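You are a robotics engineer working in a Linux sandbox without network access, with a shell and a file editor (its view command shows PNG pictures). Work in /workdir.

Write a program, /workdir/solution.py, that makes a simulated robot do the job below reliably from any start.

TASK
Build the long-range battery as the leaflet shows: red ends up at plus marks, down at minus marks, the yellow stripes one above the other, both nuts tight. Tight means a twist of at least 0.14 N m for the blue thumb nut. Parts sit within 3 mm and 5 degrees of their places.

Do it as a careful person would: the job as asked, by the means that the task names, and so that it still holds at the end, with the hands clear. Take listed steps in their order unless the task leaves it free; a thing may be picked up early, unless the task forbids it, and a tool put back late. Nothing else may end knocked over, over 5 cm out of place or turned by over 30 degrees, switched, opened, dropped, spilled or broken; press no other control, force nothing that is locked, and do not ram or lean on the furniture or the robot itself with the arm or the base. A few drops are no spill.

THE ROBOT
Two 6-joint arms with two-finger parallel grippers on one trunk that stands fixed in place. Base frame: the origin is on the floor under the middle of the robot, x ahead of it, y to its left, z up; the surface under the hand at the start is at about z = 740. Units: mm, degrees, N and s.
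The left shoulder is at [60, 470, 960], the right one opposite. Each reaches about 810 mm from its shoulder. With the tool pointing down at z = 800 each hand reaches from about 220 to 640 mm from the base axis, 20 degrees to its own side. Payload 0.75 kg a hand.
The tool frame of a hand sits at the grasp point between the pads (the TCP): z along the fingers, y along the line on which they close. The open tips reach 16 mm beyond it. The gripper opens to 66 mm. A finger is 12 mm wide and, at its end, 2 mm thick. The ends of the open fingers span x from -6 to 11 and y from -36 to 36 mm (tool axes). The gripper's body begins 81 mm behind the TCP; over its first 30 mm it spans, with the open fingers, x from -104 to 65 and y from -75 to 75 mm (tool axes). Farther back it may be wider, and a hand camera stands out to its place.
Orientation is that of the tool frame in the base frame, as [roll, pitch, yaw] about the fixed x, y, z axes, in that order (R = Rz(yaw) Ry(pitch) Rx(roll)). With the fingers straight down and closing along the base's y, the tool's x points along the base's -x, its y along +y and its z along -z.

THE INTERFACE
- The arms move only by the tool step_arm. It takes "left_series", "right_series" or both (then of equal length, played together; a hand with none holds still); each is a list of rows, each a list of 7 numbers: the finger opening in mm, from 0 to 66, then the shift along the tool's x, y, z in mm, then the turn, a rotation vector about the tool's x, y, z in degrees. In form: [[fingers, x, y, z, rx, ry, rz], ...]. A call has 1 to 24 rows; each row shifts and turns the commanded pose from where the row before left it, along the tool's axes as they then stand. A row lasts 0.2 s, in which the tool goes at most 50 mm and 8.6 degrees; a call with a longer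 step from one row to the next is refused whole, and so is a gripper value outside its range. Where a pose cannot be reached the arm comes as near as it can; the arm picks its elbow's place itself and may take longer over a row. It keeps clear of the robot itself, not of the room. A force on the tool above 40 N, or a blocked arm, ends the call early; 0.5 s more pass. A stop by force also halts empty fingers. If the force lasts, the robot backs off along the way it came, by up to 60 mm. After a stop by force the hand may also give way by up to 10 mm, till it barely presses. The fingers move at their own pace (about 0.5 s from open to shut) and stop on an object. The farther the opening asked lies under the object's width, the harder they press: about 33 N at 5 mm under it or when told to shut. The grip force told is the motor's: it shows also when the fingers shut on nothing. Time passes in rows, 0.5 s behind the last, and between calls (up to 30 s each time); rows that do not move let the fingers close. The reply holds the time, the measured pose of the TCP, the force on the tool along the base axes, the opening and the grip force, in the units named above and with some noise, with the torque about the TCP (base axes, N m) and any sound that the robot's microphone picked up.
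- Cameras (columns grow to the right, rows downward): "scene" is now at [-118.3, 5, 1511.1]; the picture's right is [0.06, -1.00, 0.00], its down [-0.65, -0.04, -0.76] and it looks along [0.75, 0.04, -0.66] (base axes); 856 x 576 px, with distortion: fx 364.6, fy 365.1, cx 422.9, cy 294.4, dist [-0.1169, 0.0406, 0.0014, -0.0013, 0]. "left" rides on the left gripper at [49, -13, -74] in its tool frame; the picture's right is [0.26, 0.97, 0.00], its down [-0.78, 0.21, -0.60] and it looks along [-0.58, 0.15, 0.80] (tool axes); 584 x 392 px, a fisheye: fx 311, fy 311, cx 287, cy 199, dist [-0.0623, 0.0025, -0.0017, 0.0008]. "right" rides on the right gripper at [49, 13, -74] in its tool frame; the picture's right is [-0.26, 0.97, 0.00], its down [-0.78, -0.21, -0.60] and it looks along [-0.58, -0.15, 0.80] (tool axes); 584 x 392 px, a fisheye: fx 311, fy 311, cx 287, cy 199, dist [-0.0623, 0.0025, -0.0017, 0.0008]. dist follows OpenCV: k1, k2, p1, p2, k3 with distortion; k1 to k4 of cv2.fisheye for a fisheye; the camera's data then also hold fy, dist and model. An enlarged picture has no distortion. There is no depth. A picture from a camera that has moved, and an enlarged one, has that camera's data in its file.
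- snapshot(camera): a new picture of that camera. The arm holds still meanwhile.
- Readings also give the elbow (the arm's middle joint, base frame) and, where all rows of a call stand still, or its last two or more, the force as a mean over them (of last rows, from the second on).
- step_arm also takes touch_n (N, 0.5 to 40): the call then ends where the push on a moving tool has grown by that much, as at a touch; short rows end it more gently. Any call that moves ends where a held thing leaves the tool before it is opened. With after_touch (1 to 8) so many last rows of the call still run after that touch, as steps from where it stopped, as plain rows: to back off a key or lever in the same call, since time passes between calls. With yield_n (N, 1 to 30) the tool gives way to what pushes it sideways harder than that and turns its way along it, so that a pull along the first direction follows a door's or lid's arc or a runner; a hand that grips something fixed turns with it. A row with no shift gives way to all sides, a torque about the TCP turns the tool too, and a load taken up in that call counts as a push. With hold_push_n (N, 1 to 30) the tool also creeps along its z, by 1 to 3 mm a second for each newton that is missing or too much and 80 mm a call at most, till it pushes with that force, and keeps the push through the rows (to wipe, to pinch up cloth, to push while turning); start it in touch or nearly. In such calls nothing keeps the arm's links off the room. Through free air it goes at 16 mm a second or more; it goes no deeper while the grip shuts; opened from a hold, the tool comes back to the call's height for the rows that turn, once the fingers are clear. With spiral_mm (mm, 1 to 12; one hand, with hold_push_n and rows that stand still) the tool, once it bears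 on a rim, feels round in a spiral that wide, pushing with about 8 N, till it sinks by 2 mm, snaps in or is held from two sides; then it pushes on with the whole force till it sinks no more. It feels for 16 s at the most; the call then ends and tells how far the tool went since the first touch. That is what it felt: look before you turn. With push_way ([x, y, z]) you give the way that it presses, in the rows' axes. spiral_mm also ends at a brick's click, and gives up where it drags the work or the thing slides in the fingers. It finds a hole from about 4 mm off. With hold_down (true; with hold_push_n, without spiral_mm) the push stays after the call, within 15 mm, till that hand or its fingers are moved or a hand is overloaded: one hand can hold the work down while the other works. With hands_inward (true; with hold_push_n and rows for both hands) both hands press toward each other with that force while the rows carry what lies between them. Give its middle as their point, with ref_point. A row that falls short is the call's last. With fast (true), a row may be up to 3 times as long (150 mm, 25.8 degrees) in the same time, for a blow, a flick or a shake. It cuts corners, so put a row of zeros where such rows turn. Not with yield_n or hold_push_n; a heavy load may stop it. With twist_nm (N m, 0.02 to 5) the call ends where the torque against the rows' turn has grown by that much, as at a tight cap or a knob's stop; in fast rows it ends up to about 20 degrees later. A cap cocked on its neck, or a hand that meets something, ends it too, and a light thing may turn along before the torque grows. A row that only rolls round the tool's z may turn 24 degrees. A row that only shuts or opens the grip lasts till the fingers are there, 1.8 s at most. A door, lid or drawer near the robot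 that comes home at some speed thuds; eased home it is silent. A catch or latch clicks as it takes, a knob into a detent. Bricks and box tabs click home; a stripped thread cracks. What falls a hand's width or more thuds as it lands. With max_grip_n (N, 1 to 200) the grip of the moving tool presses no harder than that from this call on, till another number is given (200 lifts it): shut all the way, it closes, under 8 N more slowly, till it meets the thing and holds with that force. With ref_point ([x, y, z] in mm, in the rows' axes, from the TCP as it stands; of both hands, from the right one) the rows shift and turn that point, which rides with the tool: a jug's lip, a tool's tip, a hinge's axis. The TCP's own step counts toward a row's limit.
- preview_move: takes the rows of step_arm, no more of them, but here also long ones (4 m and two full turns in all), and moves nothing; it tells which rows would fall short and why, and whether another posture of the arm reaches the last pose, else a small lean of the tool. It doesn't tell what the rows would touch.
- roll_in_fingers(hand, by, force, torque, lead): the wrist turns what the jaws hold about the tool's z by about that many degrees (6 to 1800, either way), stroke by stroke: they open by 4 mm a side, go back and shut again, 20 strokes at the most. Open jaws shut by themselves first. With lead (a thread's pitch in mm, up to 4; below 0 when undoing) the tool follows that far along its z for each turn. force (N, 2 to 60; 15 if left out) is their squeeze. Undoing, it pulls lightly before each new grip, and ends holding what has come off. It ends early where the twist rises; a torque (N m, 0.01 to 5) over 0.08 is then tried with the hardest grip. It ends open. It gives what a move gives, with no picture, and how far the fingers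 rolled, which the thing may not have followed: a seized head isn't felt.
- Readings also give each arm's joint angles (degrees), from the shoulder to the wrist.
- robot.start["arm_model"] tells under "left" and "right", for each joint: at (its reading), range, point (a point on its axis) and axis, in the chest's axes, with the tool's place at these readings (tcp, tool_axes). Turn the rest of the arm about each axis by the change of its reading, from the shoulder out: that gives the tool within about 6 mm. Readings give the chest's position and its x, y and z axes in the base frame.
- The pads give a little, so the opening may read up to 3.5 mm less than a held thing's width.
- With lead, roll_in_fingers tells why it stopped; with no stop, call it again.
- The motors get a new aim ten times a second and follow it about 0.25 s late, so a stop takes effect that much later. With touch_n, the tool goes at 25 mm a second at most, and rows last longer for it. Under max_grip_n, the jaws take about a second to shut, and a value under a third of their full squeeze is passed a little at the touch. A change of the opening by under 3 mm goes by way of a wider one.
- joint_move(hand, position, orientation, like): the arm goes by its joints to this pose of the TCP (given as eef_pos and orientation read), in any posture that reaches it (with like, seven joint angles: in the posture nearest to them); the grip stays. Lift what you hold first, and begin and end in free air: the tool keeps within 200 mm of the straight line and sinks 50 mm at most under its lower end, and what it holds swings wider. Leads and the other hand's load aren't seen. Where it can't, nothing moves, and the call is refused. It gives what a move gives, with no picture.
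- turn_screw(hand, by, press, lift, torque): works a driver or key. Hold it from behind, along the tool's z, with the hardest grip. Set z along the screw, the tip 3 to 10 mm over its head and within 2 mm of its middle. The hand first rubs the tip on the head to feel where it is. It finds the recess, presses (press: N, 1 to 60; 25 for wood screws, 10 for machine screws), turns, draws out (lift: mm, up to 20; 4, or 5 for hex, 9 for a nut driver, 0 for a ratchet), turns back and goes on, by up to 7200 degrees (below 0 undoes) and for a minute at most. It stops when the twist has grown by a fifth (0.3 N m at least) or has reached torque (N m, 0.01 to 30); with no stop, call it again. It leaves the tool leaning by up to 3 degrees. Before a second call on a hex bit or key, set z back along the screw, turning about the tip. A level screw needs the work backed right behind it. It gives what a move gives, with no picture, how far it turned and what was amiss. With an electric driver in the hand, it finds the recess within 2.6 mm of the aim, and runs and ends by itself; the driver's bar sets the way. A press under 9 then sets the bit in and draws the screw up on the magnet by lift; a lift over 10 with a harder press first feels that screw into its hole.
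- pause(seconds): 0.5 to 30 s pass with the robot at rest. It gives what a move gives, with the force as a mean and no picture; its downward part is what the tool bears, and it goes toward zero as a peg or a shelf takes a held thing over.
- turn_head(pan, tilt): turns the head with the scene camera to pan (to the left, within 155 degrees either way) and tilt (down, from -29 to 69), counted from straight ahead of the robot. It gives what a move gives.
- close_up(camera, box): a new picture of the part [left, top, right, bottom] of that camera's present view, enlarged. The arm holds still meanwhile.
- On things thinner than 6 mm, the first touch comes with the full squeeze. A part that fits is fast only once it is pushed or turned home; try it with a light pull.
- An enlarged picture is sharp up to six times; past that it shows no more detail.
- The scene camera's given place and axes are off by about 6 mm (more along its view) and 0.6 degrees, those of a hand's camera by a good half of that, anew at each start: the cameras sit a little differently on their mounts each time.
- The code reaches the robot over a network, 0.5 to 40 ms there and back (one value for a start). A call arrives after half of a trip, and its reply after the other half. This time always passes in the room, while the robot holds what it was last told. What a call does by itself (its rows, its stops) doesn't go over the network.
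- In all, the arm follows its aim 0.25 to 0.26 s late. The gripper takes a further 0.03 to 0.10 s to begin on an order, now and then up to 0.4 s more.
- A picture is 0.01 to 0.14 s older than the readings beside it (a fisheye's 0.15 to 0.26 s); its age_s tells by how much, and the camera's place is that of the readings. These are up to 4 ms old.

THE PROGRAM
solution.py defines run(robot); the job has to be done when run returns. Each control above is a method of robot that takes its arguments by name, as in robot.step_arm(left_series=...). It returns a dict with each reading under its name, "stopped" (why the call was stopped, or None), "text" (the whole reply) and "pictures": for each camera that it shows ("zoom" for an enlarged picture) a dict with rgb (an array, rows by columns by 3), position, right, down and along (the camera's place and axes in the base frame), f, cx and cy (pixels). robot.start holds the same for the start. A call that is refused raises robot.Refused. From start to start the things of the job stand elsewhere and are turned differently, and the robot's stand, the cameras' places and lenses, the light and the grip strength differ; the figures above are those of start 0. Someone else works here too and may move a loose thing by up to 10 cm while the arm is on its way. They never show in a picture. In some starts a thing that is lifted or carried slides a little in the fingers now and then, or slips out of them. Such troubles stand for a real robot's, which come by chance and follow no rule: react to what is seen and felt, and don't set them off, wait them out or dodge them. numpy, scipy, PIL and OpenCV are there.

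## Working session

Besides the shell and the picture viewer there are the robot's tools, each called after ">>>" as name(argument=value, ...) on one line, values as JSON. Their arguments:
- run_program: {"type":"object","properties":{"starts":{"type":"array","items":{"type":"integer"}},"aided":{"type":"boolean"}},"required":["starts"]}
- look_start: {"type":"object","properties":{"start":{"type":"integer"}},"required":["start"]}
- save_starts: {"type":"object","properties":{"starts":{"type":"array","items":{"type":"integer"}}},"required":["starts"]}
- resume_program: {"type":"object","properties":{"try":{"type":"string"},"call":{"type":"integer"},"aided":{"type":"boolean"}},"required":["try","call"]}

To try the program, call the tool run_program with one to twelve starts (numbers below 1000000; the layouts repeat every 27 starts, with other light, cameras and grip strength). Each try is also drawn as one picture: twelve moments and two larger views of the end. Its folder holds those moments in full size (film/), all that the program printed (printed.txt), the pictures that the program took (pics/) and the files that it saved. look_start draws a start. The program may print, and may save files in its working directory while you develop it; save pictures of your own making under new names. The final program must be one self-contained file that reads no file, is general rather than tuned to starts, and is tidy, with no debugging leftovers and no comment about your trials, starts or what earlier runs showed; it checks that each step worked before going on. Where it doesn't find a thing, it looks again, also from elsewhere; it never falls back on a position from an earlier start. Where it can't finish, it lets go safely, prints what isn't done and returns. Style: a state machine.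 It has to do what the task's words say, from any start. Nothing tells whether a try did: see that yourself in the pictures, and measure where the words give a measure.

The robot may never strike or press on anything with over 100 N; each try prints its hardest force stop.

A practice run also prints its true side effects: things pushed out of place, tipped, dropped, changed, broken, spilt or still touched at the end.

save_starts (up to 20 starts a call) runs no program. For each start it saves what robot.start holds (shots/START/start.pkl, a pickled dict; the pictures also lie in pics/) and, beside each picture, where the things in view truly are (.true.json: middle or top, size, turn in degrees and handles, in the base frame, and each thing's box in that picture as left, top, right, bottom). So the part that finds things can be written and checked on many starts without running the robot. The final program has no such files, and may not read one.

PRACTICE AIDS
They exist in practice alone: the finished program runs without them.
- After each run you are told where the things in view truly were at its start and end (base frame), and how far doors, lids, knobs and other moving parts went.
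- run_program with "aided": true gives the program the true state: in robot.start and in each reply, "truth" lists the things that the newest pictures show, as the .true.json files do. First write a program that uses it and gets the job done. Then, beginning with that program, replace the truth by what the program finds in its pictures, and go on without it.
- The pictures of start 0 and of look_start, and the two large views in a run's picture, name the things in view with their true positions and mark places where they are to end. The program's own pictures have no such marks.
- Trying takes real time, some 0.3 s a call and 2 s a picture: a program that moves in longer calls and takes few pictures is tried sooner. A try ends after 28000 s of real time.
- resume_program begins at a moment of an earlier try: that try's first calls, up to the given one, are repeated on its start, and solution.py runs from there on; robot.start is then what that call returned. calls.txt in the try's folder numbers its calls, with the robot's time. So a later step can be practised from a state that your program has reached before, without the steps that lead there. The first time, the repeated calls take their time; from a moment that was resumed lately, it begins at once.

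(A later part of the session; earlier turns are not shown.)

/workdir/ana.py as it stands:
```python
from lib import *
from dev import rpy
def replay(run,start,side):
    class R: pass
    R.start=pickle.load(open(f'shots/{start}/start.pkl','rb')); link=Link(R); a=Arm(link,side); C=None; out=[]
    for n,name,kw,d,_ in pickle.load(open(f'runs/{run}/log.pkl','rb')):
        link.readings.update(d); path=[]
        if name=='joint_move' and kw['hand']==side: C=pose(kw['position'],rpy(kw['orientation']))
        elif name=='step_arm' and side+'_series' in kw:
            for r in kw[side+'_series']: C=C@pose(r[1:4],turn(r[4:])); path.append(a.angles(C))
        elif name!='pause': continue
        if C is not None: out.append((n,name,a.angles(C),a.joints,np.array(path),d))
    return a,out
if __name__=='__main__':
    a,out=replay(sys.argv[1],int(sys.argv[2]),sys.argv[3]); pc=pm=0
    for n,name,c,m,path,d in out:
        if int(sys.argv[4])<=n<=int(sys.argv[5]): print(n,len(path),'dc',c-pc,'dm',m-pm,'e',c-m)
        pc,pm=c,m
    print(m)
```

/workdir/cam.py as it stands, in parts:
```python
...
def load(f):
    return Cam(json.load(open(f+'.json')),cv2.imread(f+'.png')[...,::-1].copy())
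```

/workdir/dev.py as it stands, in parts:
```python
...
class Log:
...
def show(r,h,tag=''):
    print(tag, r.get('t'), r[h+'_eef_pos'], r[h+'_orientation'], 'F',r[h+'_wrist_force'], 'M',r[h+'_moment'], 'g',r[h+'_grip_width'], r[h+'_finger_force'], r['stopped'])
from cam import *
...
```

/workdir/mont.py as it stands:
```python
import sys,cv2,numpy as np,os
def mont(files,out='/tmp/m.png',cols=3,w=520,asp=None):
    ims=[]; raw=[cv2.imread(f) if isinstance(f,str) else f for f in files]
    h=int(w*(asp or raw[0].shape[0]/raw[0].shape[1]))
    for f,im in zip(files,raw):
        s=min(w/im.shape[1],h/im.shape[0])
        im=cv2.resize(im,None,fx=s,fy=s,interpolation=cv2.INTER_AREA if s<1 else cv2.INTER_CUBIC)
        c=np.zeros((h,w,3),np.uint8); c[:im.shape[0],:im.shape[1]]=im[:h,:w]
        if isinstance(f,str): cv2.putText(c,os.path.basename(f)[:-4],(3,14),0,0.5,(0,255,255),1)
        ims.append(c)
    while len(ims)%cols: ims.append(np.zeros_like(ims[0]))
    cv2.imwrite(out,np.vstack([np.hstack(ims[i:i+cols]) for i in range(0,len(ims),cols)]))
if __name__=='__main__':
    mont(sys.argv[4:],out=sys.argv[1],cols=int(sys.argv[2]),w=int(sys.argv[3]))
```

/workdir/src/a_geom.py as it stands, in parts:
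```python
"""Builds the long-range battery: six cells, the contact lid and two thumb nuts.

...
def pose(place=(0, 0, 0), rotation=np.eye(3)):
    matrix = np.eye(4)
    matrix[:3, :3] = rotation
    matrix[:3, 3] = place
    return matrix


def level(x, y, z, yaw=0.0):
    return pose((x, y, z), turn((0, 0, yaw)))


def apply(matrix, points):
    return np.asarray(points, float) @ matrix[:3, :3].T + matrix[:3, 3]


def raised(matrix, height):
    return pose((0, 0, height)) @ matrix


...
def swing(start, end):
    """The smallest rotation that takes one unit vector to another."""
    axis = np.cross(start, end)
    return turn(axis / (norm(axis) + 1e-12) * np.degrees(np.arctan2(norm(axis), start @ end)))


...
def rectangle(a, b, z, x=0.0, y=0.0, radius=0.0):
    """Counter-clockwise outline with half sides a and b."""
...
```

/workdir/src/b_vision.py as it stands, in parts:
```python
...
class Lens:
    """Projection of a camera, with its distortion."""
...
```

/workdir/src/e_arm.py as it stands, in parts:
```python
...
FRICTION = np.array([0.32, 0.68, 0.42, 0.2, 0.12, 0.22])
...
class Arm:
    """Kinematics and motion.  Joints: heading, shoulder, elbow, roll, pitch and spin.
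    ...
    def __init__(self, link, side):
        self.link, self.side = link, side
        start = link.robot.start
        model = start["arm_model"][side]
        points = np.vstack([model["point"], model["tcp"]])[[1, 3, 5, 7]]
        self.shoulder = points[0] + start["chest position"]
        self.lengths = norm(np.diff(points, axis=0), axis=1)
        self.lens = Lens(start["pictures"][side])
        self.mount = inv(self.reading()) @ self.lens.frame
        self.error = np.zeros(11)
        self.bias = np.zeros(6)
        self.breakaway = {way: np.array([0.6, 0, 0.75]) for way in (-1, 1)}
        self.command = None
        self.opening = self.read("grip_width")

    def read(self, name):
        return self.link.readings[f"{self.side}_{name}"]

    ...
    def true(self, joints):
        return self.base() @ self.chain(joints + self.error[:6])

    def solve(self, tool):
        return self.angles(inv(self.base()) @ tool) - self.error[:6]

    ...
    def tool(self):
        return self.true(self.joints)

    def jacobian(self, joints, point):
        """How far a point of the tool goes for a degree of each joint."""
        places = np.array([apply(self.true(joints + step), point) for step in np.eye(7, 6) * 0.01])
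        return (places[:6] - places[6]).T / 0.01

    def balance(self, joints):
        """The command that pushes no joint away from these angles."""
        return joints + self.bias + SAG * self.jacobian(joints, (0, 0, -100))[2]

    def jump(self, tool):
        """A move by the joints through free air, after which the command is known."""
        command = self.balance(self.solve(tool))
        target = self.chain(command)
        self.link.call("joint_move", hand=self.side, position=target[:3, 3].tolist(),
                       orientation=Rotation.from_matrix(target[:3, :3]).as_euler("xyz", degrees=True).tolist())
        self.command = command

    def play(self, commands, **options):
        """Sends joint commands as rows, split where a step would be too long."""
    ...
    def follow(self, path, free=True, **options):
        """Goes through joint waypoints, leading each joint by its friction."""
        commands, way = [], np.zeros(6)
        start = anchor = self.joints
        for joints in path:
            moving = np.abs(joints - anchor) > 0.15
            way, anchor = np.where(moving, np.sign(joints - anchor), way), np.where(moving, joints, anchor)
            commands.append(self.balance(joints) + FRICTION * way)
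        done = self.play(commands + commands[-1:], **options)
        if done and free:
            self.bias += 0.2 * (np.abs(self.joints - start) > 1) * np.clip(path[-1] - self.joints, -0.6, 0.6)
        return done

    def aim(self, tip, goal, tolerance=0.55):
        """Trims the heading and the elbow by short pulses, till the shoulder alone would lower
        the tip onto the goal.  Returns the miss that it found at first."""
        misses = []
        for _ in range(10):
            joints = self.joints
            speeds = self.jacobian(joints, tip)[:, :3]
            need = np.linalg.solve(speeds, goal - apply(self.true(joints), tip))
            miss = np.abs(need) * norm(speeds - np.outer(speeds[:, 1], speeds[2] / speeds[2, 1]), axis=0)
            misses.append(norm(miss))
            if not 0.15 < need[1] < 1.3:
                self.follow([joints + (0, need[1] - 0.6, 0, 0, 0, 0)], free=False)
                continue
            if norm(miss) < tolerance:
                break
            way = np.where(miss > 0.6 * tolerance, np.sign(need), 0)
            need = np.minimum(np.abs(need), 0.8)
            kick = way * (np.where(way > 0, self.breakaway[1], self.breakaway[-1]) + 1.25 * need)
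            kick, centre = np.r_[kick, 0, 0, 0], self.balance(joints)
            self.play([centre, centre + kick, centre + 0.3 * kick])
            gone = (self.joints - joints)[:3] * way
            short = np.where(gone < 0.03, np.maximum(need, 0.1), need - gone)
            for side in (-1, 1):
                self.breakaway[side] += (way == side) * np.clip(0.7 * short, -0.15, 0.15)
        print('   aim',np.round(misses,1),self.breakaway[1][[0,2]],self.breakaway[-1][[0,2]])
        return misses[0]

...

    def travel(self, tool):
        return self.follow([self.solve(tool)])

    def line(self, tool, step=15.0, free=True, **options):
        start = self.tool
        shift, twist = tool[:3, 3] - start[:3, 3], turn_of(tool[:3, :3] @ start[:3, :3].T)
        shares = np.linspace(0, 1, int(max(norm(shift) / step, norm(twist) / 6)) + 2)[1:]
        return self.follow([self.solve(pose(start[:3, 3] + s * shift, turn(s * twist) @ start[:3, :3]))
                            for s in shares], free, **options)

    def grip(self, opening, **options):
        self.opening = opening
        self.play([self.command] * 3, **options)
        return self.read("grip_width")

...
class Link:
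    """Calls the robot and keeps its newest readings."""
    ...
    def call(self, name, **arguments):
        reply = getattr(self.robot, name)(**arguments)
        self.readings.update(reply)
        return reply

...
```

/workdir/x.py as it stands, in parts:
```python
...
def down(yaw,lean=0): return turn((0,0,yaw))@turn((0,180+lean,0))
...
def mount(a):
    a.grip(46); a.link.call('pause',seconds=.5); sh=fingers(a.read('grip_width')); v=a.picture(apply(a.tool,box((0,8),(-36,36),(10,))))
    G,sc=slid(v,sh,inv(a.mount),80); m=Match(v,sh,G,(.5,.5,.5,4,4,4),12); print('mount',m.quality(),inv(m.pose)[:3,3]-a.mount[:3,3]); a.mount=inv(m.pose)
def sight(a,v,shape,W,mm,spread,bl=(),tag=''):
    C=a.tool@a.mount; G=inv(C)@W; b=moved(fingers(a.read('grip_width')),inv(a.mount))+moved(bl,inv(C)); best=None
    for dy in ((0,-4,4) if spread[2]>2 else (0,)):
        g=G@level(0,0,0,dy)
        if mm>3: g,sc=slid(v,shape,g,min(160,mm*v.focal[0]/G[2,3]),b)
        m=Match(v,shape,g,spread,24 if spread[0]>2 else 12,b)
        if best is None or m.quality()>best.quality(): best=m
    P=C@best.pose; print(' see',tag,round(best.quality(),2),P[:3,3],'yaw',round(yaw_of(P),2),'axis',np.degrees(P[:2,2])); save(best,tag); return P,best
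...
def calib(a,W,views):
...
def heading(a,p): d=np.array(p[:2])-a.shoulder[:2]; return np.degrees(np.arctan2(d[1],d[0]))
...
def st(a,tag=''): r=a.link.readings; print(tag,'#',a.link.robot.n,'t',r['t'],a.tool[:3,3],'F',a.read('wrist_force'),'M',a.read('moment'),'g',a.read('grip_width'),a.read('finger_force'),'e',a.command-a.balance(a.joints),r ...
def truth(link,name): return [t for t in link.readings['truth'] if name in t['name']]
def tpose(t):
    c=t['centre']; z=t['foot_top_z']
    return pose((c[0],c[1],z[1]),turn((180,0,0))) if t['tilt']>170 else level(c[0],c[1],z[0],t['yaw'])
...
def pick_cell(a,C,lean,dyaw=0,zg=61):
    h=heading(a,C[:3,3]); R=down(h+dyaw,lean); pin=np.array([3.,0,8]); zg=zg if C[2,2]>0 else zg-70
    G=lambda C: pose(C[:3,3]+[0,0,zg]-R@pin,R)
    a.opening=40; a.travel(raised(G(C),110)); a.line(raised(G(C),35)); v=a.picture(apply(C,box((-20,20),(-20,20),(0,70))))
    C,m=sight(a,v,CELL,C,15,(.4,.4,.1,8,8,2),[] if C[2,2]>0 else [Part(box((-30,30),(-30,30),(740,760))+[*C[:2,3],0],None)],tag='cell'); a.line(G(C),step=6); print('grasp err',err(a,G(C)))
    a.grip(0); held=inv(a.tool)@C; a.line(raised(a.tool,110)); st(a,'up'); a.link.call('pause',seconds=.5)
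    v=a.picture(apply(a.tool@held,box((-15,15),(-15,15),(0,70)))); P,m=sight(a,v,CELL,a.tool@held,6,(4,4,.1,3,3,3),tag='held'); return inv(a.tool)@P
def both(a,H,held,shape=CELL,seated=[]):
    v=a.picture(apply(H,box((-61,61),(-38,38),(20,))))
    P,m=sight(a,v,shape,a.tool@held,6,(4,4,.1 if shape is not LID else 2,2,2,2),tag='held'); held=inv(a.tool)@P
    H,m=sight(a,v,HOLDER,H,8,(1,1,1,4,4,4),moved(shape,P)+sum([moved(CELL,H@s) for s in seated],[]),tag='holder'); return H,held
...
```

```bash
cd /workdir && cat > ana2.py <<'E'
from ana import *
a,out=replay(sys.argv[1],int(sys.argv[2]),sys.argv[3]); pc=pm=0
for n,name,c,m,path,d in out:
    if int(sys.argv[4])<=n<=int(sys.argv[5]) and len(path): print(n,len(path),'peak',(path[-2]-a.balance(pm))[:5] if len(path)>1 else '','dm',(m-pm)[:5],'F',d[a.side+'_wrist_force'])
    pc,pm=c,m
    if n==int(sys.argv[5]): print(m)
E
python3 ana2.py 012_start5 5 left 229 257; python3 ana2.py 012_start5 5 right 62 66;  python3 ana2.py 012_start5 5 right 98 112; ls runs/012_start5/o*held.png | tail -5;  python3 mont.py /tmp/m.png 4 440 $(ls runs/012_start5/o*held.png | sed -n '4p;9p;24p;30p;31p;32p;33p;34p')
```

```text
230 7 peak [-0.63  4.    3.72 -0.38 -6.58] dm [-0.36  3.47  3.31 -0.07 -6.14] F [-0.9, 1.6, 1.2]
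231 3 peak [ 0.51  1.04  2.21 -0.1  -3.57] dm [ 0.05  0.45  1.77  0.01 -3.41] F [-0.1, -1.1, 1.8]
233 3 peak [ 0.74 -0.01  0.87 -0.   -0.06] dm [ 0.17  0.05  0.08 -0.06 -0.21] F [1.1, -1.5, -0.7]
234 3 peak [-0.02 -0.01  1.04 -0.   -0.06] dm [-0.02 -0.01  0.28  0.13 -0.1 ] F [2.3, -2.3, -0.5]
235 3 peak [-0.69 -0.01 -0.02 -0.   -0.06] dm [-0.15  0.07 -0.1  -0.06  0.32] F [-2.1, 4.3, -1.2]
236 3 peak [ 0.7  -0.01 -0.97 -0.   -0.06] dm [-0.01 -0.07 -0.13  0.05 -0.08] F [-0.8, 1.5, -0.9]
237 3 peak [ 0.77 -0.01 -0.02 -0.   -0.06] dm [ 0.12  0.07 -0.18 -0.    0.11] F [-2.2, 3.4, 0.3]
238 3 peak [-0.02 -0.01  0.87 -0.   -0.06] dm [0.03 0.03 0.1  0.12 0.04] F [1.1, -0.1, -0.4]
239 3 peak [-0.68 -0.01 -0.02 -0.   -0.06] dm [-0.21 -0.03  0.03  0.06  0.08] F [-1.0, 2.1, -0.9]
240 3 peak [ 0.72 -0.01 -0.96 -0.   -0.06] dm [ 0.01  0.01 -0.41  0.02  0.26] F [-4.5, 4.6, -0.7]
241 3 peak [ 0.76 -0.01 -0.02 -0.   -0.06] dm [ 0.11 -0.04  0.12  0.03 -0.2 ] F [0.6, -1.3, 0.8]
242 3 peak [-0.56 -0.01  0.87 -0.   -0.06] dm [ 0.03 -0.01  0.08  0.14  0.33] F [-3.5, 4.4, -1.0]
244 3 peak [-0.69 -0.01 -0.82 -0.   -0.06] dm [-0.17  0.04 -0.33  0.14  0.33] F [-3.8, 4.4, -1.6]
245 3 peak [-0.02 -0.01 -0.67 -0.   -0.06] dm [-0.    0.04 -0.72 -0.02  0.32] F [1.7, -2.1, 0.9]
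246 3 peak [-0.02 -0.01  1.13 -0.   -0.06] dm [0.01 0.01 0.22 0.15 0.15] F [0.4, -0.7, -0.5]
247 3 peak [-0.6  -0.01 -0.46 -0.   -0.06] dm [-0.19 -0.05 -0.29 -0.02  0.36] F [-0.6, 2.5, -0.4]
248 3 peak [ 0.81 -0.01 -0.37 -0.   -0.06] dm [ 0.24  0.   -0.17 -0.04  0.31] F [0.4, -0.5, -0.8]
249 2 peak [-0.02  1.5  -0.02 -0.   -0.05] dm [-0.03  1.   -0.19 -0.05  0.2 ] F [-2.5, 3.2, 0.1]
250 3 peak [-0.48 -0.01 -0.53 -0.   -0.06] dm [ 0.02 -0.04 -0.24 -0.01  0.28] F [-1.0, 2.1, -0.1]
251 3 peak [-0.57 -0.01 -0.59 -0.   -0.06] dm [-0.03  0.01 -0.43 -0.16  0.4 ] F [-5.3, 4.8, 0.1]
252 3 peak [ 0.64 -0.01 -0.46 -0.   -0.06] dm [ 0.03  0.   -0.29  0.05  0.37] F [-2.5, 2.5, -1.3]
253 3 peak [-0.02 -0.01 -0.53 -0.   -0.06] dm [ 0.03  0.05 -0.36 -0.04  0.44] F [-2.6, 3.7, -0.5]
255 2 peak [-0.02  1.58 -0.02 -0.   -0.05] dm [0.02 1.01 0.01 0.06 0.15] F [-6.1, 5.9, 2.1]
256 3 peak [-0.66 -0.01 -1.09 -0.   -0.06] dm [-0.1   0.12 -0.88  0.04  0.49] F [-3.4, 2.2, -0.1]
257 3 peak [-0.02 -0.01 -0.55 -0.   -0.06] dm [-0.01 -0.02 -0.83  0.02  0.34] F [-1.3, 0.4, 0.6]
[-49.64  54.06  56.5    4.6   72.81 -57.52]
62 2 peak [-0.06 -1.12 -0.16  0.14  0.23] dm [ 0.01  0.03 -0.1  -0.04 -0.02] F [3.4, 6.8, -3.9]
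63 2 peak [-0.06 -1.18 -0.16  0.14  0.23] dm [ 0.01  0.4  -0.9   0.    0.51] F [0.7, 3.2, -4.2]
64 2 peak [-0.06 -1.21 -0.16  0.14  0.23] dm [ 0.02  0.54 -1.47  0.1   0.91] F [0.4, 5.0, -4.5]
65 2 peak [-0.06 -1.07 -0.16  0.14  0.23] dm [ 0.   -0.21  0.38 -0.06 -0.26] F [2.5, 5.6, -3.9]
66 5 peak [-0.06  3.23 -0.15  0.14  0.27] dm [-0.01  0.69  1.85 -0.3  -1.22] F [-3.3, -5.6, 6.7]
[ 64.31  81.57   9.48 -13.3   61.65  20.71]
98 3 peak [-0.1   2.81 -1.32 -0.33 -1.33] dm [-0.03  1.27 -1.6  -0.75 -1.84] F [-1.9, -5.6, 8.3]
100 2 peak [-0.05  1.84 -0.01  0.19  0.37] dm [ 0.01  0.28 -0.48 -0.07  0.15] F [-3.4, -8.3, 9.5]
101 2 peak [-0.05  1.61 -0.01  0.19  0.37] dm [-0.01  0.49 -0.85  0.26  0.16] F [-0.5, 0.4, 6.1]
102 3 peak [-0.74  0.21  1.73  0.19  0.36] dm [-0.06 -0.03  0.09  0.2  -0.17] F [-0.1, -0.4, 4.0]
103 3 peak [-0.74  0.21  1.88  0.19  0.36] dm [-0.11 -0.06  0.11  0.38 -0.11] F [3.1, 5.3, 2.6]
104 3 peak [-0.69  0.21  2.03  0.19  0.36] dm [-0.08 -0.17  0.28  0.11 -0.31] F [-0.7, 2.1, 1.8]
105 3 peak [-0.05  0.21  2.18  0.19  0.36] dm [-0.03  0.03 -0.14  0.36  0.2 ] F [-0.5, -0.1, 3.3]
106 3 peak [-0.67  0.21  2.33  0.19  0.36] dm [-0.07 -0.16  0.3  -0.04 -0.02] F [-0.6, -1.5, 4.0]
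107 3 peak [0.49 0.21 2.48 0.19 0.36] dm [-0.01 -0.31  0.54  0.06 -0.17] F [-0.1, 1.6, 2.7]
108 2 peak [-0.05  1.67 -0.01  0.19  0.37] dm [ 0.    0.24 -0.43  0.08  0.18] F [-3.7, -6.5, 7.6]
109 3 peak [-0.05  0.21  2.63  0.19  0.36] dm [-0.01 -0.28  0.55 -0.1  -0.27] F [0.3, 2.1, 2.5]
111 2 peak [-0.05  1.72 -0.01  0.19  0.37] dm [-0.01  0.43 -0.92  0.23  0.56] F [-3.6, -7.9, 8.6]
112 3 peak [0.57 0.21 2.78 0.19 0.36] dm [ 0.01 -0.1   0.09  0.13  0.31] F [-1.0, -2.8, 0.8]
[ 64.3   60.28  49.33 -20.8   42.    33.73]
runs/012_start5/o63_held.png
runs/012_start5/o65_held.png
runs/012_start5/o67_held.png
runs/012_start5/o69_held.png
runs/012_start5/o71_held.png
```

View /tmp/m.png

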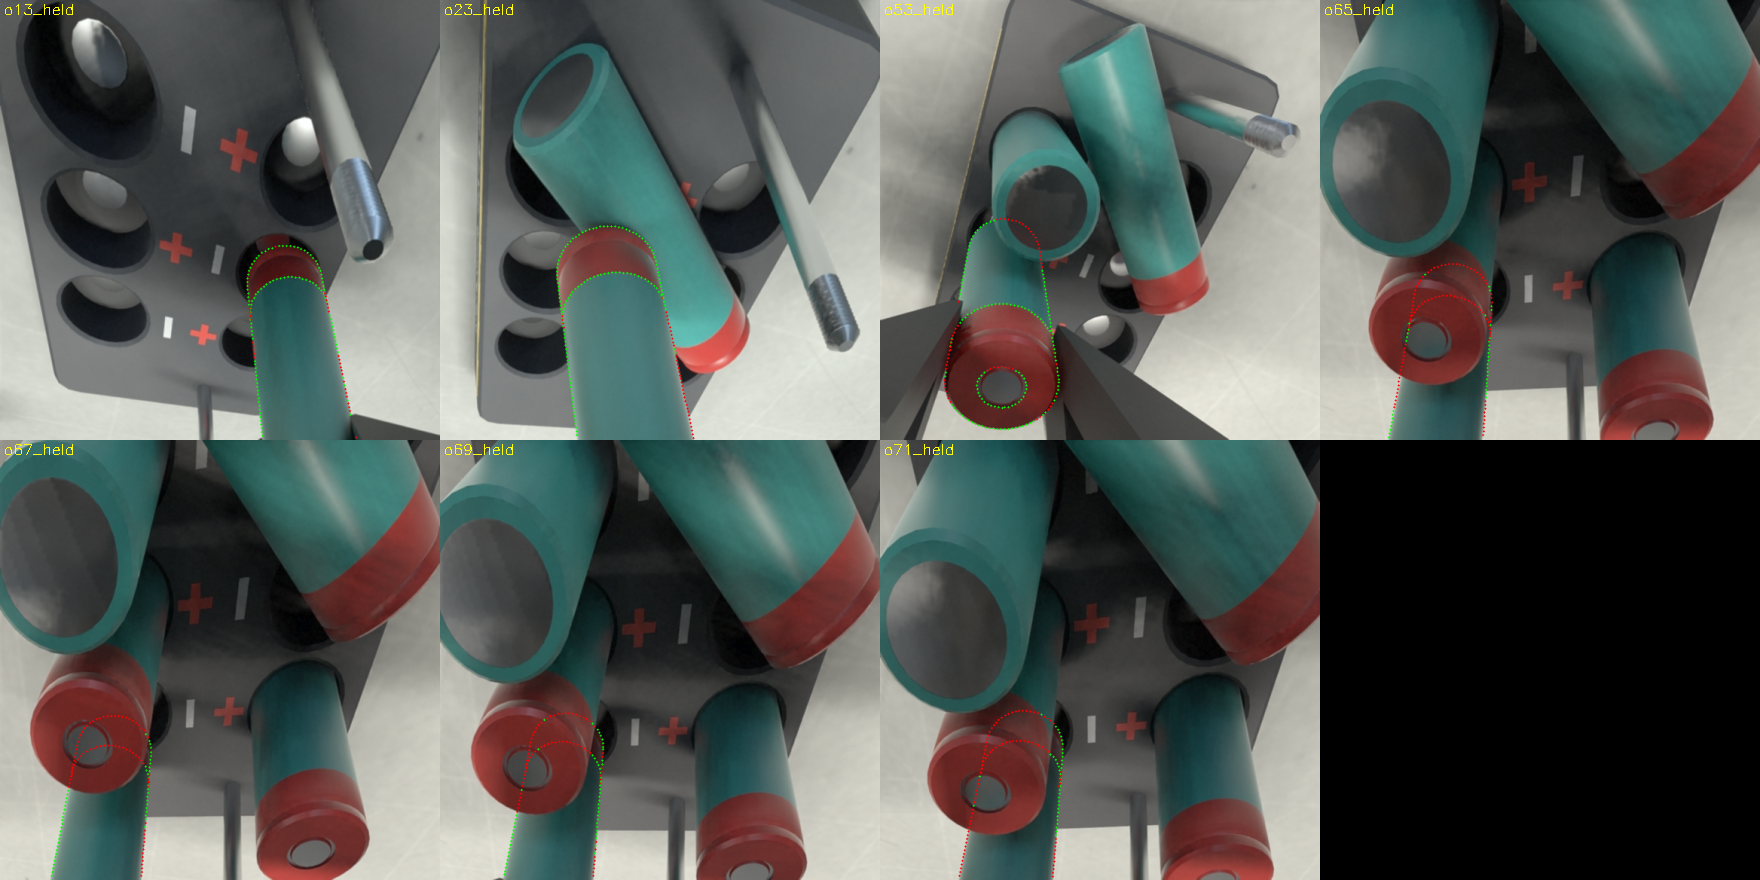

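```bash
cd /workdir && cat > lay.py <<'E'
from lib import *
def layout(s):
    T={}
    for f in glob.glob(f'shots/{s}/pics/*.true.json'):
        for t in json.load(open(f))['things']: T[(t['name'],tuple(t['centre']))]=t
    return list(T.values())
K=.42
def P(p): return (int((640-p[1])*K),int((900-p[0])*K))
def draw(s):
    im=np.full((int(720*K),int(1100*K),3),255,np.uint8)
    for y in (470,-470):
        for r,c in ((570,(0,180,0)),(680,(200,200,200))): cv2.circle(im,P((60,y)),int(r*K),c)
    for t in layout(s):
        n=t['name']; c=t['centre']; W=level(c[0],c[1],0,t['yaw'])
        if 'teal' in n: cv2.circle(im,P(c),5,(0,0,255) if t['tilt']<90 else (160,160,0),-1)
        elif 'nut' in n: cv2.circle(im,P(c),4,(255,0,0),-1)
        else:
            q=apply(W,rectangle(t['size'][0]/2,t['size'][1]/2,0)); cv2.polylines(im,[np.array([P(p) for p in q])],True,{'cell holder':(0,0,0),'contact lid':(200,0,200),'cell rack':(0,120,200)}.get(n,(150,150,150)),2 if 'hol' in n else 1)
    cv2.putText(im,str(s),(5,20),0,.7,(0,0,0)); cv2.rectangle(im,(0,0),(im.shape[1]-1,im.shape[0]-1),(0,0,0)); return im
if __name__=='__main__': mont([draw(s) for s in range(14)],cols=4,w=462)
E
python3 lay.py
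```

```text
(no output)
```

View /tmp/m.png

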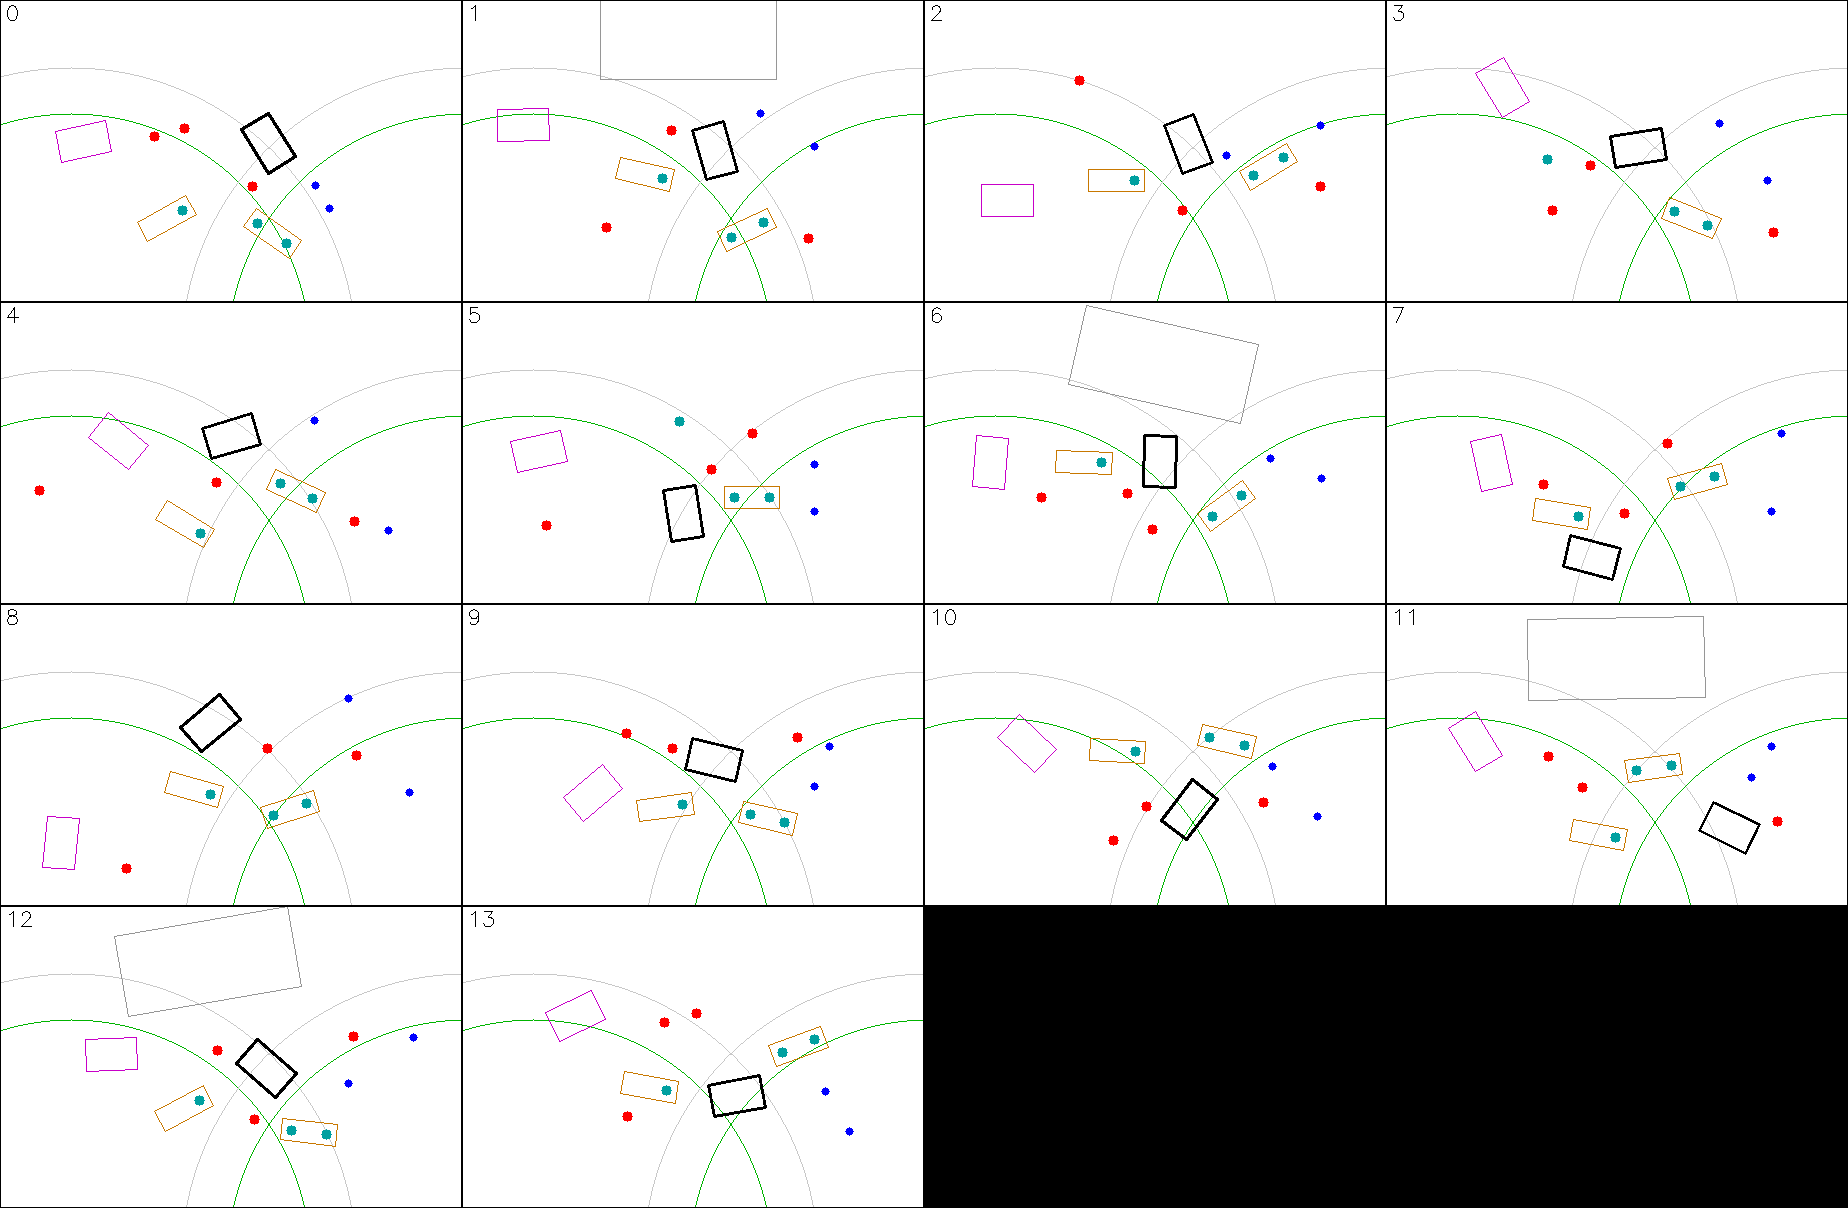

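```bash
cd /workdir && python3 - <<'E'
s=open('src/e_arm.py').read()
a=s.index("    def aim("); b=s.index("    def travel(")
s=s[:a]+'''    def hold(self, change=(0, 0, 0)):
        """The command that keeps the wrist as it is and pushes the first three joints by so much."""
        return np.r_[self.balance(self.joints)[:3] + change, self.centre[3:]]

    def lower(self, change):
        """Turns the shoulder alone."""
        lead = FRICTION[1] * np.sign(change)
        self.play([self.hold((0, lead + share * change, 0)) for share in (0.3, 0.6, 0.85, 1, 1)])

    def aim(self, tip, goal, tolerance=0.55):
        """Trims the heading and the elbow by short pulses, till the shoulder alone would lower
        the tip onto the goal.  Returns the miss that it found at first."""
        def needs():
            speeds = self.jacobian(self.joints, tip)[:, :3]
            need = np.linalg.solve(speeds, goal - apply(self.tool, tip))
            return need, np.abs(need) * norm(speeds - np.outer(speeds[:, 1], speeds[2] / speeds[2, 1]), axis=0)

        need, miss = needs()
        first = norm(miss)
        log = []
        for _ in range(12):
            log.append(norm(miss))
            if not 0.2 < need[1] < 1.3:
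                self.lower(need[1] - 0.65)
                need, miss = needs()
                continue
            if norm(miss) < tolerance:
                break
            way, wanted = np.where(miss > 0.6 * tolerance, np.sign(need), 0), np.minimum(np.abs(need), 0.7)
            kick = way * (np.where(way > 0, self.breakaway[1], self.breakaway[-1]) + 1.15 * wanted)
            self.play([self.hold(share * kick) for share in (0, 1, 0.3)])
            before, (need, miss) = need, needs()
            gone = (before - need) * way
            short = np.where(gone < 0.3 * wanted, np.maximum(wanted, 0.1), wanted - gone)
            for side, values in self.breakaway.items():
                values[:] = np.clip(values + (way == side) * np.clip(0.7 * short, -0.15, 0.15), 0.25, 1.3)
        print('   aim',np.round(log,1),self.breakaway[1][[0,2]],self.breakaway[-1][[0,2]])
        return first

    def dip(self, tip, z):
        """Lowers the tip to a height by the shoulder alone; tells how far it stays above it."""
        self.lower((z - apply(self.tool, tip)[2]) / self.jacobian(self.joints, tip)[2, 1])
        return apply(self.tool, tip)[2] - z

'''+s[b:]
s=s.replace("        done = self.play(commands + commands[-1:], **options)\n","        self.centre = self.balance(path[-1])\n        done = self.play(commands + commands[-1:], **options)\n")
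s=s.replace("        self.command = None\n","        self.command = self.centre = None\n").replace("        self.command = command\n\n    def play","        self.command = self.centre = command\n\n    def play")
open('src/e_arm.py','w').write(s)
s=open('x.py').read()
s=s.replace("P,m=sight(a,v,shape,a.tool@held,6,(4,4,.1 if shape is not LID else 2,2,2,2),tag='held'); held=inv(a.tool)@P","P=a.tool@held")
s+='''
def keep(link,arms,*x): pickle.dump((x,[{k:v for k,v in a.__dict__.items() if k not in('link','lens')} for a in arms]),open(f'state{link.robot.n}.pkl','wb')); print('STATE',link.robot.n)
def restore(robot,f,start):
    link=Link(Log(robot)); s0=pickle.load(open(f'/workdir/shots/{start}/start.pkl','rb')); x,ds=pickle.load(open('/workdir/runs/'+f,'rb')); arms=[]
    for d in ds: a=Arm.__new__(Arm); a.__dict__.update(d); a.link=link; a.lens=Lens(s0['pictures'][a.side]); arms.append(a)
    link.call('pause',seconds=.5); return link,arms,x
'''
open('x.py','w').write(s)
E
cat > solution.py <<'E'
import sys; sys.path.insert(0,'/workdir')
from x import *
def run(robot):
    link=Link(Log(robot)); L,Q=Arm(link,'left'),Arm(link,'right')
    H=tpose(truth(link,'holder')[0]); cells=[tpose(t) for t in truth(link,'teal')]
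    park={L:pose((300,480,960),down(0)),Q:pose((300,-480,960),down(0))}
    for a in (L,Q): a.jump(park[a]); mount(a)
    h=heading(Q,H[:3,3]); calib(Q,H,[(h,-32),(h+25,-38),(h-25,-40)]); Q.travel(park[Q])
    h=heading(L,H[:3,3]); H=calib(L,H,[(h,0),(h+40,-30),(h-50,-25)])
    cell=lambda x,y:min(cells,key=lambda c:norm(c[:2,3]-[x,y])); seated=[]
    for a,C,sock,lean,yaw in [(L,cell(435,-93),(25,-22),-38,-15),(L,cell(502,45),(25,22),-15,-15),(L,cell(369,440),(0,-22),0,9),(L,cell(435,-9),(0,22),-15,0),(L,cell(616,123),(-25,-22),-28,-15)]:
        print('=====',a.side,sock)
        held=pick_cell(a,C,lean); up=C[2,2]>0
        def tip(): return apply(held,(0,0,0 if up else 70))
        def target(z,off=(0,0)):
            R=down(yaw,lean); R=swing(R@held[:3,2]*(1 if up else -1),UP)@R
            return pose(apply(H,(sock[0]+off[0],sock[1]+off[1],z))-R@tip(),R)
        off=(-2,sock[1]/10)
        a.travel(target(110)); a.line(target(85,off)); H,held=both(a,H,held,seated=seated); a.line(target(40,off),step=8)
        for attempt in range(4):
            a.follow([a.solve(target(20))-(0,k,0,0,0,0) for k in (.9,.7)])
            for k in range(3):
                H,held=both(a,H,held,seated=seated)
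                if a.aim(tip(),apply(H,(*sock,20)))<1: break
            left=a.dip(tip(),H[2,3]+14); print('dip',left,apply(inv(H)@a.tool,tip())-[*sock,0])
            if left<3: break
            a.line(raised(a.tool,10),free=False)
        a.line(target(2),step=4,free=False); print('seat',apply(inv(H)@a.tool,tip())-[*sock,0]); st(a)
        a.line(raised(a.tool,.5),free=False); a.grip(28); a.line(raised(a.tool,60)); seated.append(level(*sock,5))
    keep(link,(L,Q),H,seated)
E
```

```text
(no output)
```

>>> run_program(starts=[5], aided=true)

```text
start 5: the program ran to its end; ended at 230 s after 175 calls; force stops 0; side effects: none; picture: runs/013_start5/film.png
truly, at the start (base frame, mm): cell holder middle [396.0, 113.0, 784.0], turned 9.0 degrees; teal cell middle [502.0, 45.0, 775.0], turned 144.0 degrees; teal cell middle [435.0, -93.0, 780.0], turned -90.0 degrees; teal cell middle [369.0, 440.0, 775.0], turned 26.0 degrees; teal cell middle [435.0, -9.0, 780.0], turned -90.0 degrees; teal cell middle [587.0, -51.0, 775.0], turned 170.0 degrees; teal cell middle [616.0, 123.0, 780.0], turned -87.0 degrees; contact lid middle [544.0, 457.0, 751.0], turned -78.0 degrees; blue thumb nut middle [402.0, -199.0, 747.0], turned 153.0 degrees; blue thumb nut middle [514.0, -199.0, 747.0], turned 101.0 degrees; cell rack middle [435.0, -51.0, 750.0], turned -90.0 degrees
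truly, at the end (base frame, mm): cell holder middle [396.0, 115.0, 784.0], turned 9.0 degrees; teal cell middle [417.0, 141.0, 779.0], turned 173.0 degrees; teal cell middle [424.0, 97.0, 779.0], turned -49.0 degrees; teal cell middle [399.0, 93.0, 779.0], turned 41.0 degrees; teal cell middle [392.0, 137.0, 779.0], turned -38.0 degrees; teal cell middle [587.0, -51.0, 775.0], turned 170.0 degrees; teal cell middle [374.0, 89.0, 779.0], turned -71.0 degrees; contact lid middle [544.0, 457.0, 751.0], turned -78.0 degrees; blue thumb nut middle [402.0, -199.0, 747.0], turned 153.0 degrees; blue thumb nut middle [514.0, -199.0, 747.0], turned 101.0 degrees; cell rack middle [434.0, -48.0, 750.0], turned -89.0 degrees; cell rack middle [612.0, 165.0, 750.0], turned -88.0 degrees; flight stack plate middle [403.0, -698.0, 751.0], turned -87.0 degrees; blue motor arm middle [405.0, -781.0, 760.0], turned 4.0 degrees; leaflet middle [806.0, 23.0, 873.0], turned -86.0 degrees; red motor arm middle [400.0, -853.0, 760.0], turned 2.0 degrees
5 [371.75 440.31 921.92] F [-0.5, 0.6, -4.6] M [-0.04, -0.03, -0.01] g 20.0 32.3 e [ 0.13 -0.55 -0.26 -0.19 -0.17  0.34] 
 see held 0.75 [370.87 440.36 853.46] yaw 26.13 axis [-0.03 -0.01]
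 see holder 0.81 [395.91 113.63 739.65] yaw 9.07 axis [ 0.1  -0.02]
 see holder 0.85 [395.82 113.6  739.64] yaw 9.09 axis [ 0.1  -0.07]
   aim [1.  1.1 0.2] [0.36 0.47] [0.53 0.73]
dip 7.248852490554555 [ 1.59 -2.34 21.29]
 see holder 0.85 [395.82 113.64 739.68] yaw 9.1 axis [ 0.06 -0.1 ]
   aim [2.5 0.7 0.5] [0.43 0.47] [0.53 0.73]
 see holder 0.85 [395.67 113.35 739.95] yaw 9.14 axis [ 0.1 -0.1]
   aim [0.5] [0.43 0.47] [0.53 0.73]
dip 6.991183224474639 [ 2.42 -2.18 21.04]
 see holder 0.85 [395.61 113.52 739.64] yaw 9.09 axis [ 0.08 -0.06]
   aim [0.5] [0.43 0.47] [0.53 0.73]
dip 0.06460898742363952 [-0.12  0.52 14.09]
seat [0.29 0.24 5.23]
 # 120 t 159.8 [400.47  92.17 813.51] F [1.0, -0.8, 9.5] M [0.14, 0.29, 0.01] g 20.0 31.9 e [-0.04  0.95  0.59 -0.01 -0.6   0.05] 
===== left (0, 22)
 see cell 0.95 [434.11  -7.61 815.74] yaw 0.0 axis [0.03 0.11]
grasp err [-0.58 -2.1   1.15]
up # 129 t 174.1 [435.67 -10.28 919.85] F [0.4, -0.3, -3.8] M [-0.07, -0.02, -0.01] g 20.0 32.1 e [-0.   -1.15 -0.23 -0.11  0.15 -0.12] 
 see held 0.69 [434.55  -9.26 921.11] yaw -0.11 axis [0.33 0.94]
 see holder 0.77 [396.02 113.78 739.75] yaw 9.16 axis [ 0.08 -0.08]
 see holder 0.84 [396.02 113.81 739.8 ] yaw 9.14 axis [ 0.09 -0.05]
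   aim [1.2 1.7 2.6 1.4 1.6 1.3 0.6 2.3 1.3 0.3] [0.38 0.25] [0.49 0.94]
 see holder 0.84 [395.61 113.73 739.73] yaw 9.09 axis [ 0.2  -0.13]
   aim [0.3] [0.38 0.25] [0.49 0.94]
dip -0.0766324728061818 [-0.27  0.25 13.86]
seat [0.41 0.12 4.87]
 # 149 t 195.6 [394.3  135.73 813.92] F [0.1, 0.1, 9.6] M [0.2, 0.28, 0.01] g 20.0 32.6 e [-0.04  0.89  0.76  0.4  -0.81 -0.47] 
===== left (-25, -22)
 see cell 0.82 [615.29 121.44 815.76] yaw 0.0 axis [0.05 0.13]
grasp err [2.73 0.47 0.96]
up # 158 t 209.9 [616.89 121.56 920.91] F [-1.0, 0.3, -3.8] M [-0.02, -0.09, 0.02] g 20.0 32.0 e [ 0.04 -1.2  -0.1  -0.09 -0.1  -0.08] 
 see held 0.84 [615.93 122.11 921.67] yaw -0.07 axis [-1.04 -0.96]
 see holder 0.84 [395.82 113.36 739.77] yaw 9.14 axis [0.08 0.01]
 see holder 0.86 [395.64 113.32 739.99] yaw 9.14 axis [0.09 0.04]
   aim [0.7 0.7 1.3 1.4 0.4] [0.38 0.25] [0.48 0.88]
dip 0.9446948999329834 [-1.08  0.81 14.89]
seat [0.24 0.3  6.43]
 # 172 t 225.7 [375.45  87.49 816.63] F [-1.8, 1.1, 8.4] M [0.19, 0.22, 0.05] g 20.0 31.9 e [ 0.04  1.28  0.32  0.31 -0.51 -0.47] 
STATE 175
```

```bash
cd /workdir && grep "aim\|dip\|seat\|===\|STATE" runs/013_start5/printed.txt | head -30 | cut -c1-200
```

```text
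===== left (25, -22)
   aim [1.  1.  2.4 0.8 0.5] [0.44 0.6 ] [0.52 0.62]
dip -1.3061789108431867 [-1.6   1.21 12.72]
seat [ 0.64 -0.35  6.23]
===== left (25, 22)
   aim [1.4 2.  1.4 1.4 2.1 0.9 0.9 0.9 1.6 1.1 1.1 0.8] [0.45 0.48] [0.49 0.72]
   aim [1.5 1.2 0.7 1.  0.9 1.5 1.  0.8 1.6 1.6 1.1 2. ] [0.36 0.47] [0.48 0.68]
   aim [1.4 0.5] [0.36 0.47] [0.46 0.73]
dip 1.855773017174215 [-1.16  0.31 15.78]
seat [-0.3  -0.1   5.04]
===== left (0, -22)
   aim [1.  1.1 0.2] [0.36 0.47] [0.53 0.73]
dip 7.248852490554555 [ 1.59 -2.34 21.29]
   aim [2.5 0.7 0.5] [0.43 0.47] [0.53 0.73]
   aim [0.5] [0.43 0.47] [0.53 0.73]
dip 6.991183224474639 [ 2.42 -2.18 21.04]
   aim [0.5] [0.43 0.47] [0.53 0.73]
dip 0.06460898742363952 [-0.12  0.52 14.09]
seat [0.29 0.24 5.23]
===== left (0, 22)
   aim [1.2 1.7 2.6 1.4 1.6 1.3 0.6 2.3 1.3 0.3] [0.38 0.25] [0.49 0.94]
   aim [0.3] [0.38 0.25] [0.49 0.94]
dip -0.0766324728061818 [-0.27  0.25 13.86]
seat [0.41 0.12 4.87]
===== left (-25, -22)
   aim [0.7 0.7 1.3 1.4 0.4] [0.38 0.25] [0.48 0.88]
dip 0.9446948999329834 [-1.08  0.81 14.89]
seat [0.24 0.3  6.43]
STATE 175
```

```bash
cd /workdir && cat > ana2.py <<'E'
from ana import *
a,out=replay(sys.argv[1],int(sys.argv[2]),sys.argv[3]); pc=pm=0
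for n,name,c,m,path,d in out:
    if int(sys.argv[4])<=n<=int(sys.argv[5]) and len(path): print(n,len(path),'peak',(path[-2]-a.balance(pm))[:5] if len(path)>1 else '','dm',(m-pm)[:5],'e',(c-a.balance(m))[3:])
    pc,pm=c,m
E
python3 ana2.py 013_start5 5 left 58 78; python3 ana2.py 013_start5 5 left 102 120
```

```text
58 3 peak [-0.03  2.52 -0.35  0.5  -2.62] dm [ 0.04  1.77 -0.06  0.66 -2.67] e [-0.15  0.06  0.03]
60 3 peak [-0.64 -0.13  1.02 -0.35  0.18] dm [-0.13  0.    0.21 -0.01  0.41] e [-0.34 -0.23  0.36]
61 3 peak [ 0.03 -0.13 -0.81 -0.34 -0.23] dm [ 0.03 -0.02 -0.1  -0.3  -0.07] e [-0.04 -0.16 -0.09]
62 3 peak [ 0.54 -0.13 -0.83 -0.04 -0.16] dm [-0.04  0.02 -0.36 -0.17  0.3 ] e [ 0.14 -0.46 -0.15]
63 3 peak [ 0.7  -0.13 -0.77  0.14 -0.46] dm [ 0.06  0.   -0.29  0.35 -0.22] e [-0.22 -0.23  0.23]
64 3 peak [ 0.03 -0.13  1.12 -0.22 -0.23] dm [ 0.02 -0.01  0.37  0.1  -0.12] e [-0.32 -0.11  0.14]
65 3 peak [-0.61 -0.13  0.86 -0.32 -0.11] dm [-0.03  0.03  0.   -0.33  0.29] e [ 0.01 -0.41 -0.09]
66 3 peak [ 0.56 -0.13 -0.67  0.01 -0.41] dm [ 0.01 -0.05 -0.16  0.26 -0.14] e [-0.25 -0.27 -0.03]
67 3 peak [-0.55 -0.13  0.79 -0.25 -0.27] dm [-0.04 -0.04  0.05 -0.21 -0.24] e [-0.03 -0.03 -0.03]
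68 3 peak [ 0.57 -0.13  1.03 -0.03 -0.03] dm [ 0.01  0.03  0.15 -0.1   0.  ] e [ 0.07 -0.03  0.  ]
69 3 peak [ 0.67 -0.13  0.91  0.07 -0.03] dm [ 0.1  -0.04  0.1   0.24  0.18] e [-0.17 -0.22  0.07]
70 3 peak [-0.54 -0.13 -0.54 -0.17 -0.22] dm [-0.01 -0.03  0.02 -0.11 -0.05] e [-0.06 -0.17 -0.  ]
71 3 peak [-0.52 -0.13 -0.61 -0.06 -0.17] dm [-0.05  0.09 -0.12  0.    0.04] e [-0.06 -0.21  0.04]
73 3 peak [ 0.03 -0.13  1.02 -0.06 -0.21] dm [ 0.02 -0.05  0.15  0.18  0.23] e [-0.25 -0.45  0.15]
74 3 peak [-0.62 -0.13  0.22 -0.25 -0.45] dm [-0.18  0.01 -0.02 -0.1  -0.03] e [-0.15 -0.41  0.16]
75 3 peak [ 0.56 -0.13  0.22 -0.15 -0.41] dm [-0.01  0.03 -0.07 -0.12  0.1 ] e [-0.03 -0.51 -0.03]
76 3 peak [ 0.68 -0.13  0.22 -0.03 -0.51] dm [ 0.02 -0.01 -0.   -0.01  0.01] e [-0.03 -0.52 -0.06]
77 3 peak [ 0.74 -0.13  0.22 -0.03 -0.52] dm [ 0.14 -0.02  0.03  0.34 -0.22] e [-0.37 -0.3   0.07]
78 3 peak [-0.58 -0.13  0.82 -0.37 -0.3 ] dm [-0.08 -0.03  0.04 -0.27 -0.12] e [-0.1  -0.17  0.16]
103 7 peak [ 0.03  3.23  4.75  0.01 -7.19] dm [-0.05  2.77  4.02  0.19 -7.07] e [-0.18 -0.12  0.08]
104 3 peak [ 0.71  1.2   2.13 -0.18 -2.97] dm [ 0.39  0.84  1.07 -0.03 -2.24] e [-0.15 -0.73  0.24]
106 3 peak [-0.53 -0.1   0.28 -0.15 -0.61] dm [-0.03  0.02 -0.02  0.09 -0.06] e [-0.24 -0.55  0.09]
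107 3 peak [-0.62 -0.1   0.28 -0.24 -0.55] dm [-0.14 -0.04 -0.01  0.    0.04] e [-0.24 -0.59  0.02]
108 5 peak [ 0.05  1.99  0.28 -0.24 -0.59] dm [ 0.01  0.81 -0.39  0.02 -0.06] e [-0.26 -0.54  0.03]
109 2 peak [ 0.05 -1.6  -0.68 -0.06  1.27] dm [ 0.01 -0.12 -1.1  -0.09  1.88] e [ 0.03 -0.62 -0.04]
110 3 peak [ 0.13 -0.31  2.68 -0.16 -2.65] dm [-0.04 -0.41  1.36 -0.04 -2.14] e [-0.12 -0.5   0.02]
112 3 peak [ 0.51 -0.1   1.42 -0.12 -0.38] dm [ 0.07  0.07  0.05 -0.11  0.45] e [-0.01 -0.84 -0.13]
113 3 peak [ 0.57 -0.1   0.4  -0.01 -0.84] dm [ 0.06 -0.03  0.02  0.03 -0.12] e [-0.04 -0.71 -0.07]
115 5 peak [ 0.05  1.69  0.4  -0.04 -0.71] dm [ 0.06  0.47 -0.29  0.01 -0.19] e [-0.05 -0.52 -0.12]
116 2 peak [ 0.05 -1.6  -0.56 -0.06  1.23] dm [-0.01 -0.62 -0.05  0.02  1.26] e [-0.08 -0.03 -0.14]
117 3 peak [-0.04  0.19  1.66 -0.07 -1.88] dm [-0.04 -0.09  0.78  0.01 -1.41] e [-0.07 -0.46 -0.09]
119 5 peak [ 0.05  1.72  0.4  -0.07 -0.34] dm [-0.01  1.17 -0.08 -0.04 -0.32] e [-0.03 -0.04 -0.15]
120 5 peak [ 0.02  1.41  1.8  -0.03 -2.6 ] dm [ 0.    0.56  0.81  0.04 -1.73] e [-0.06 -0.86 -0.14]
```

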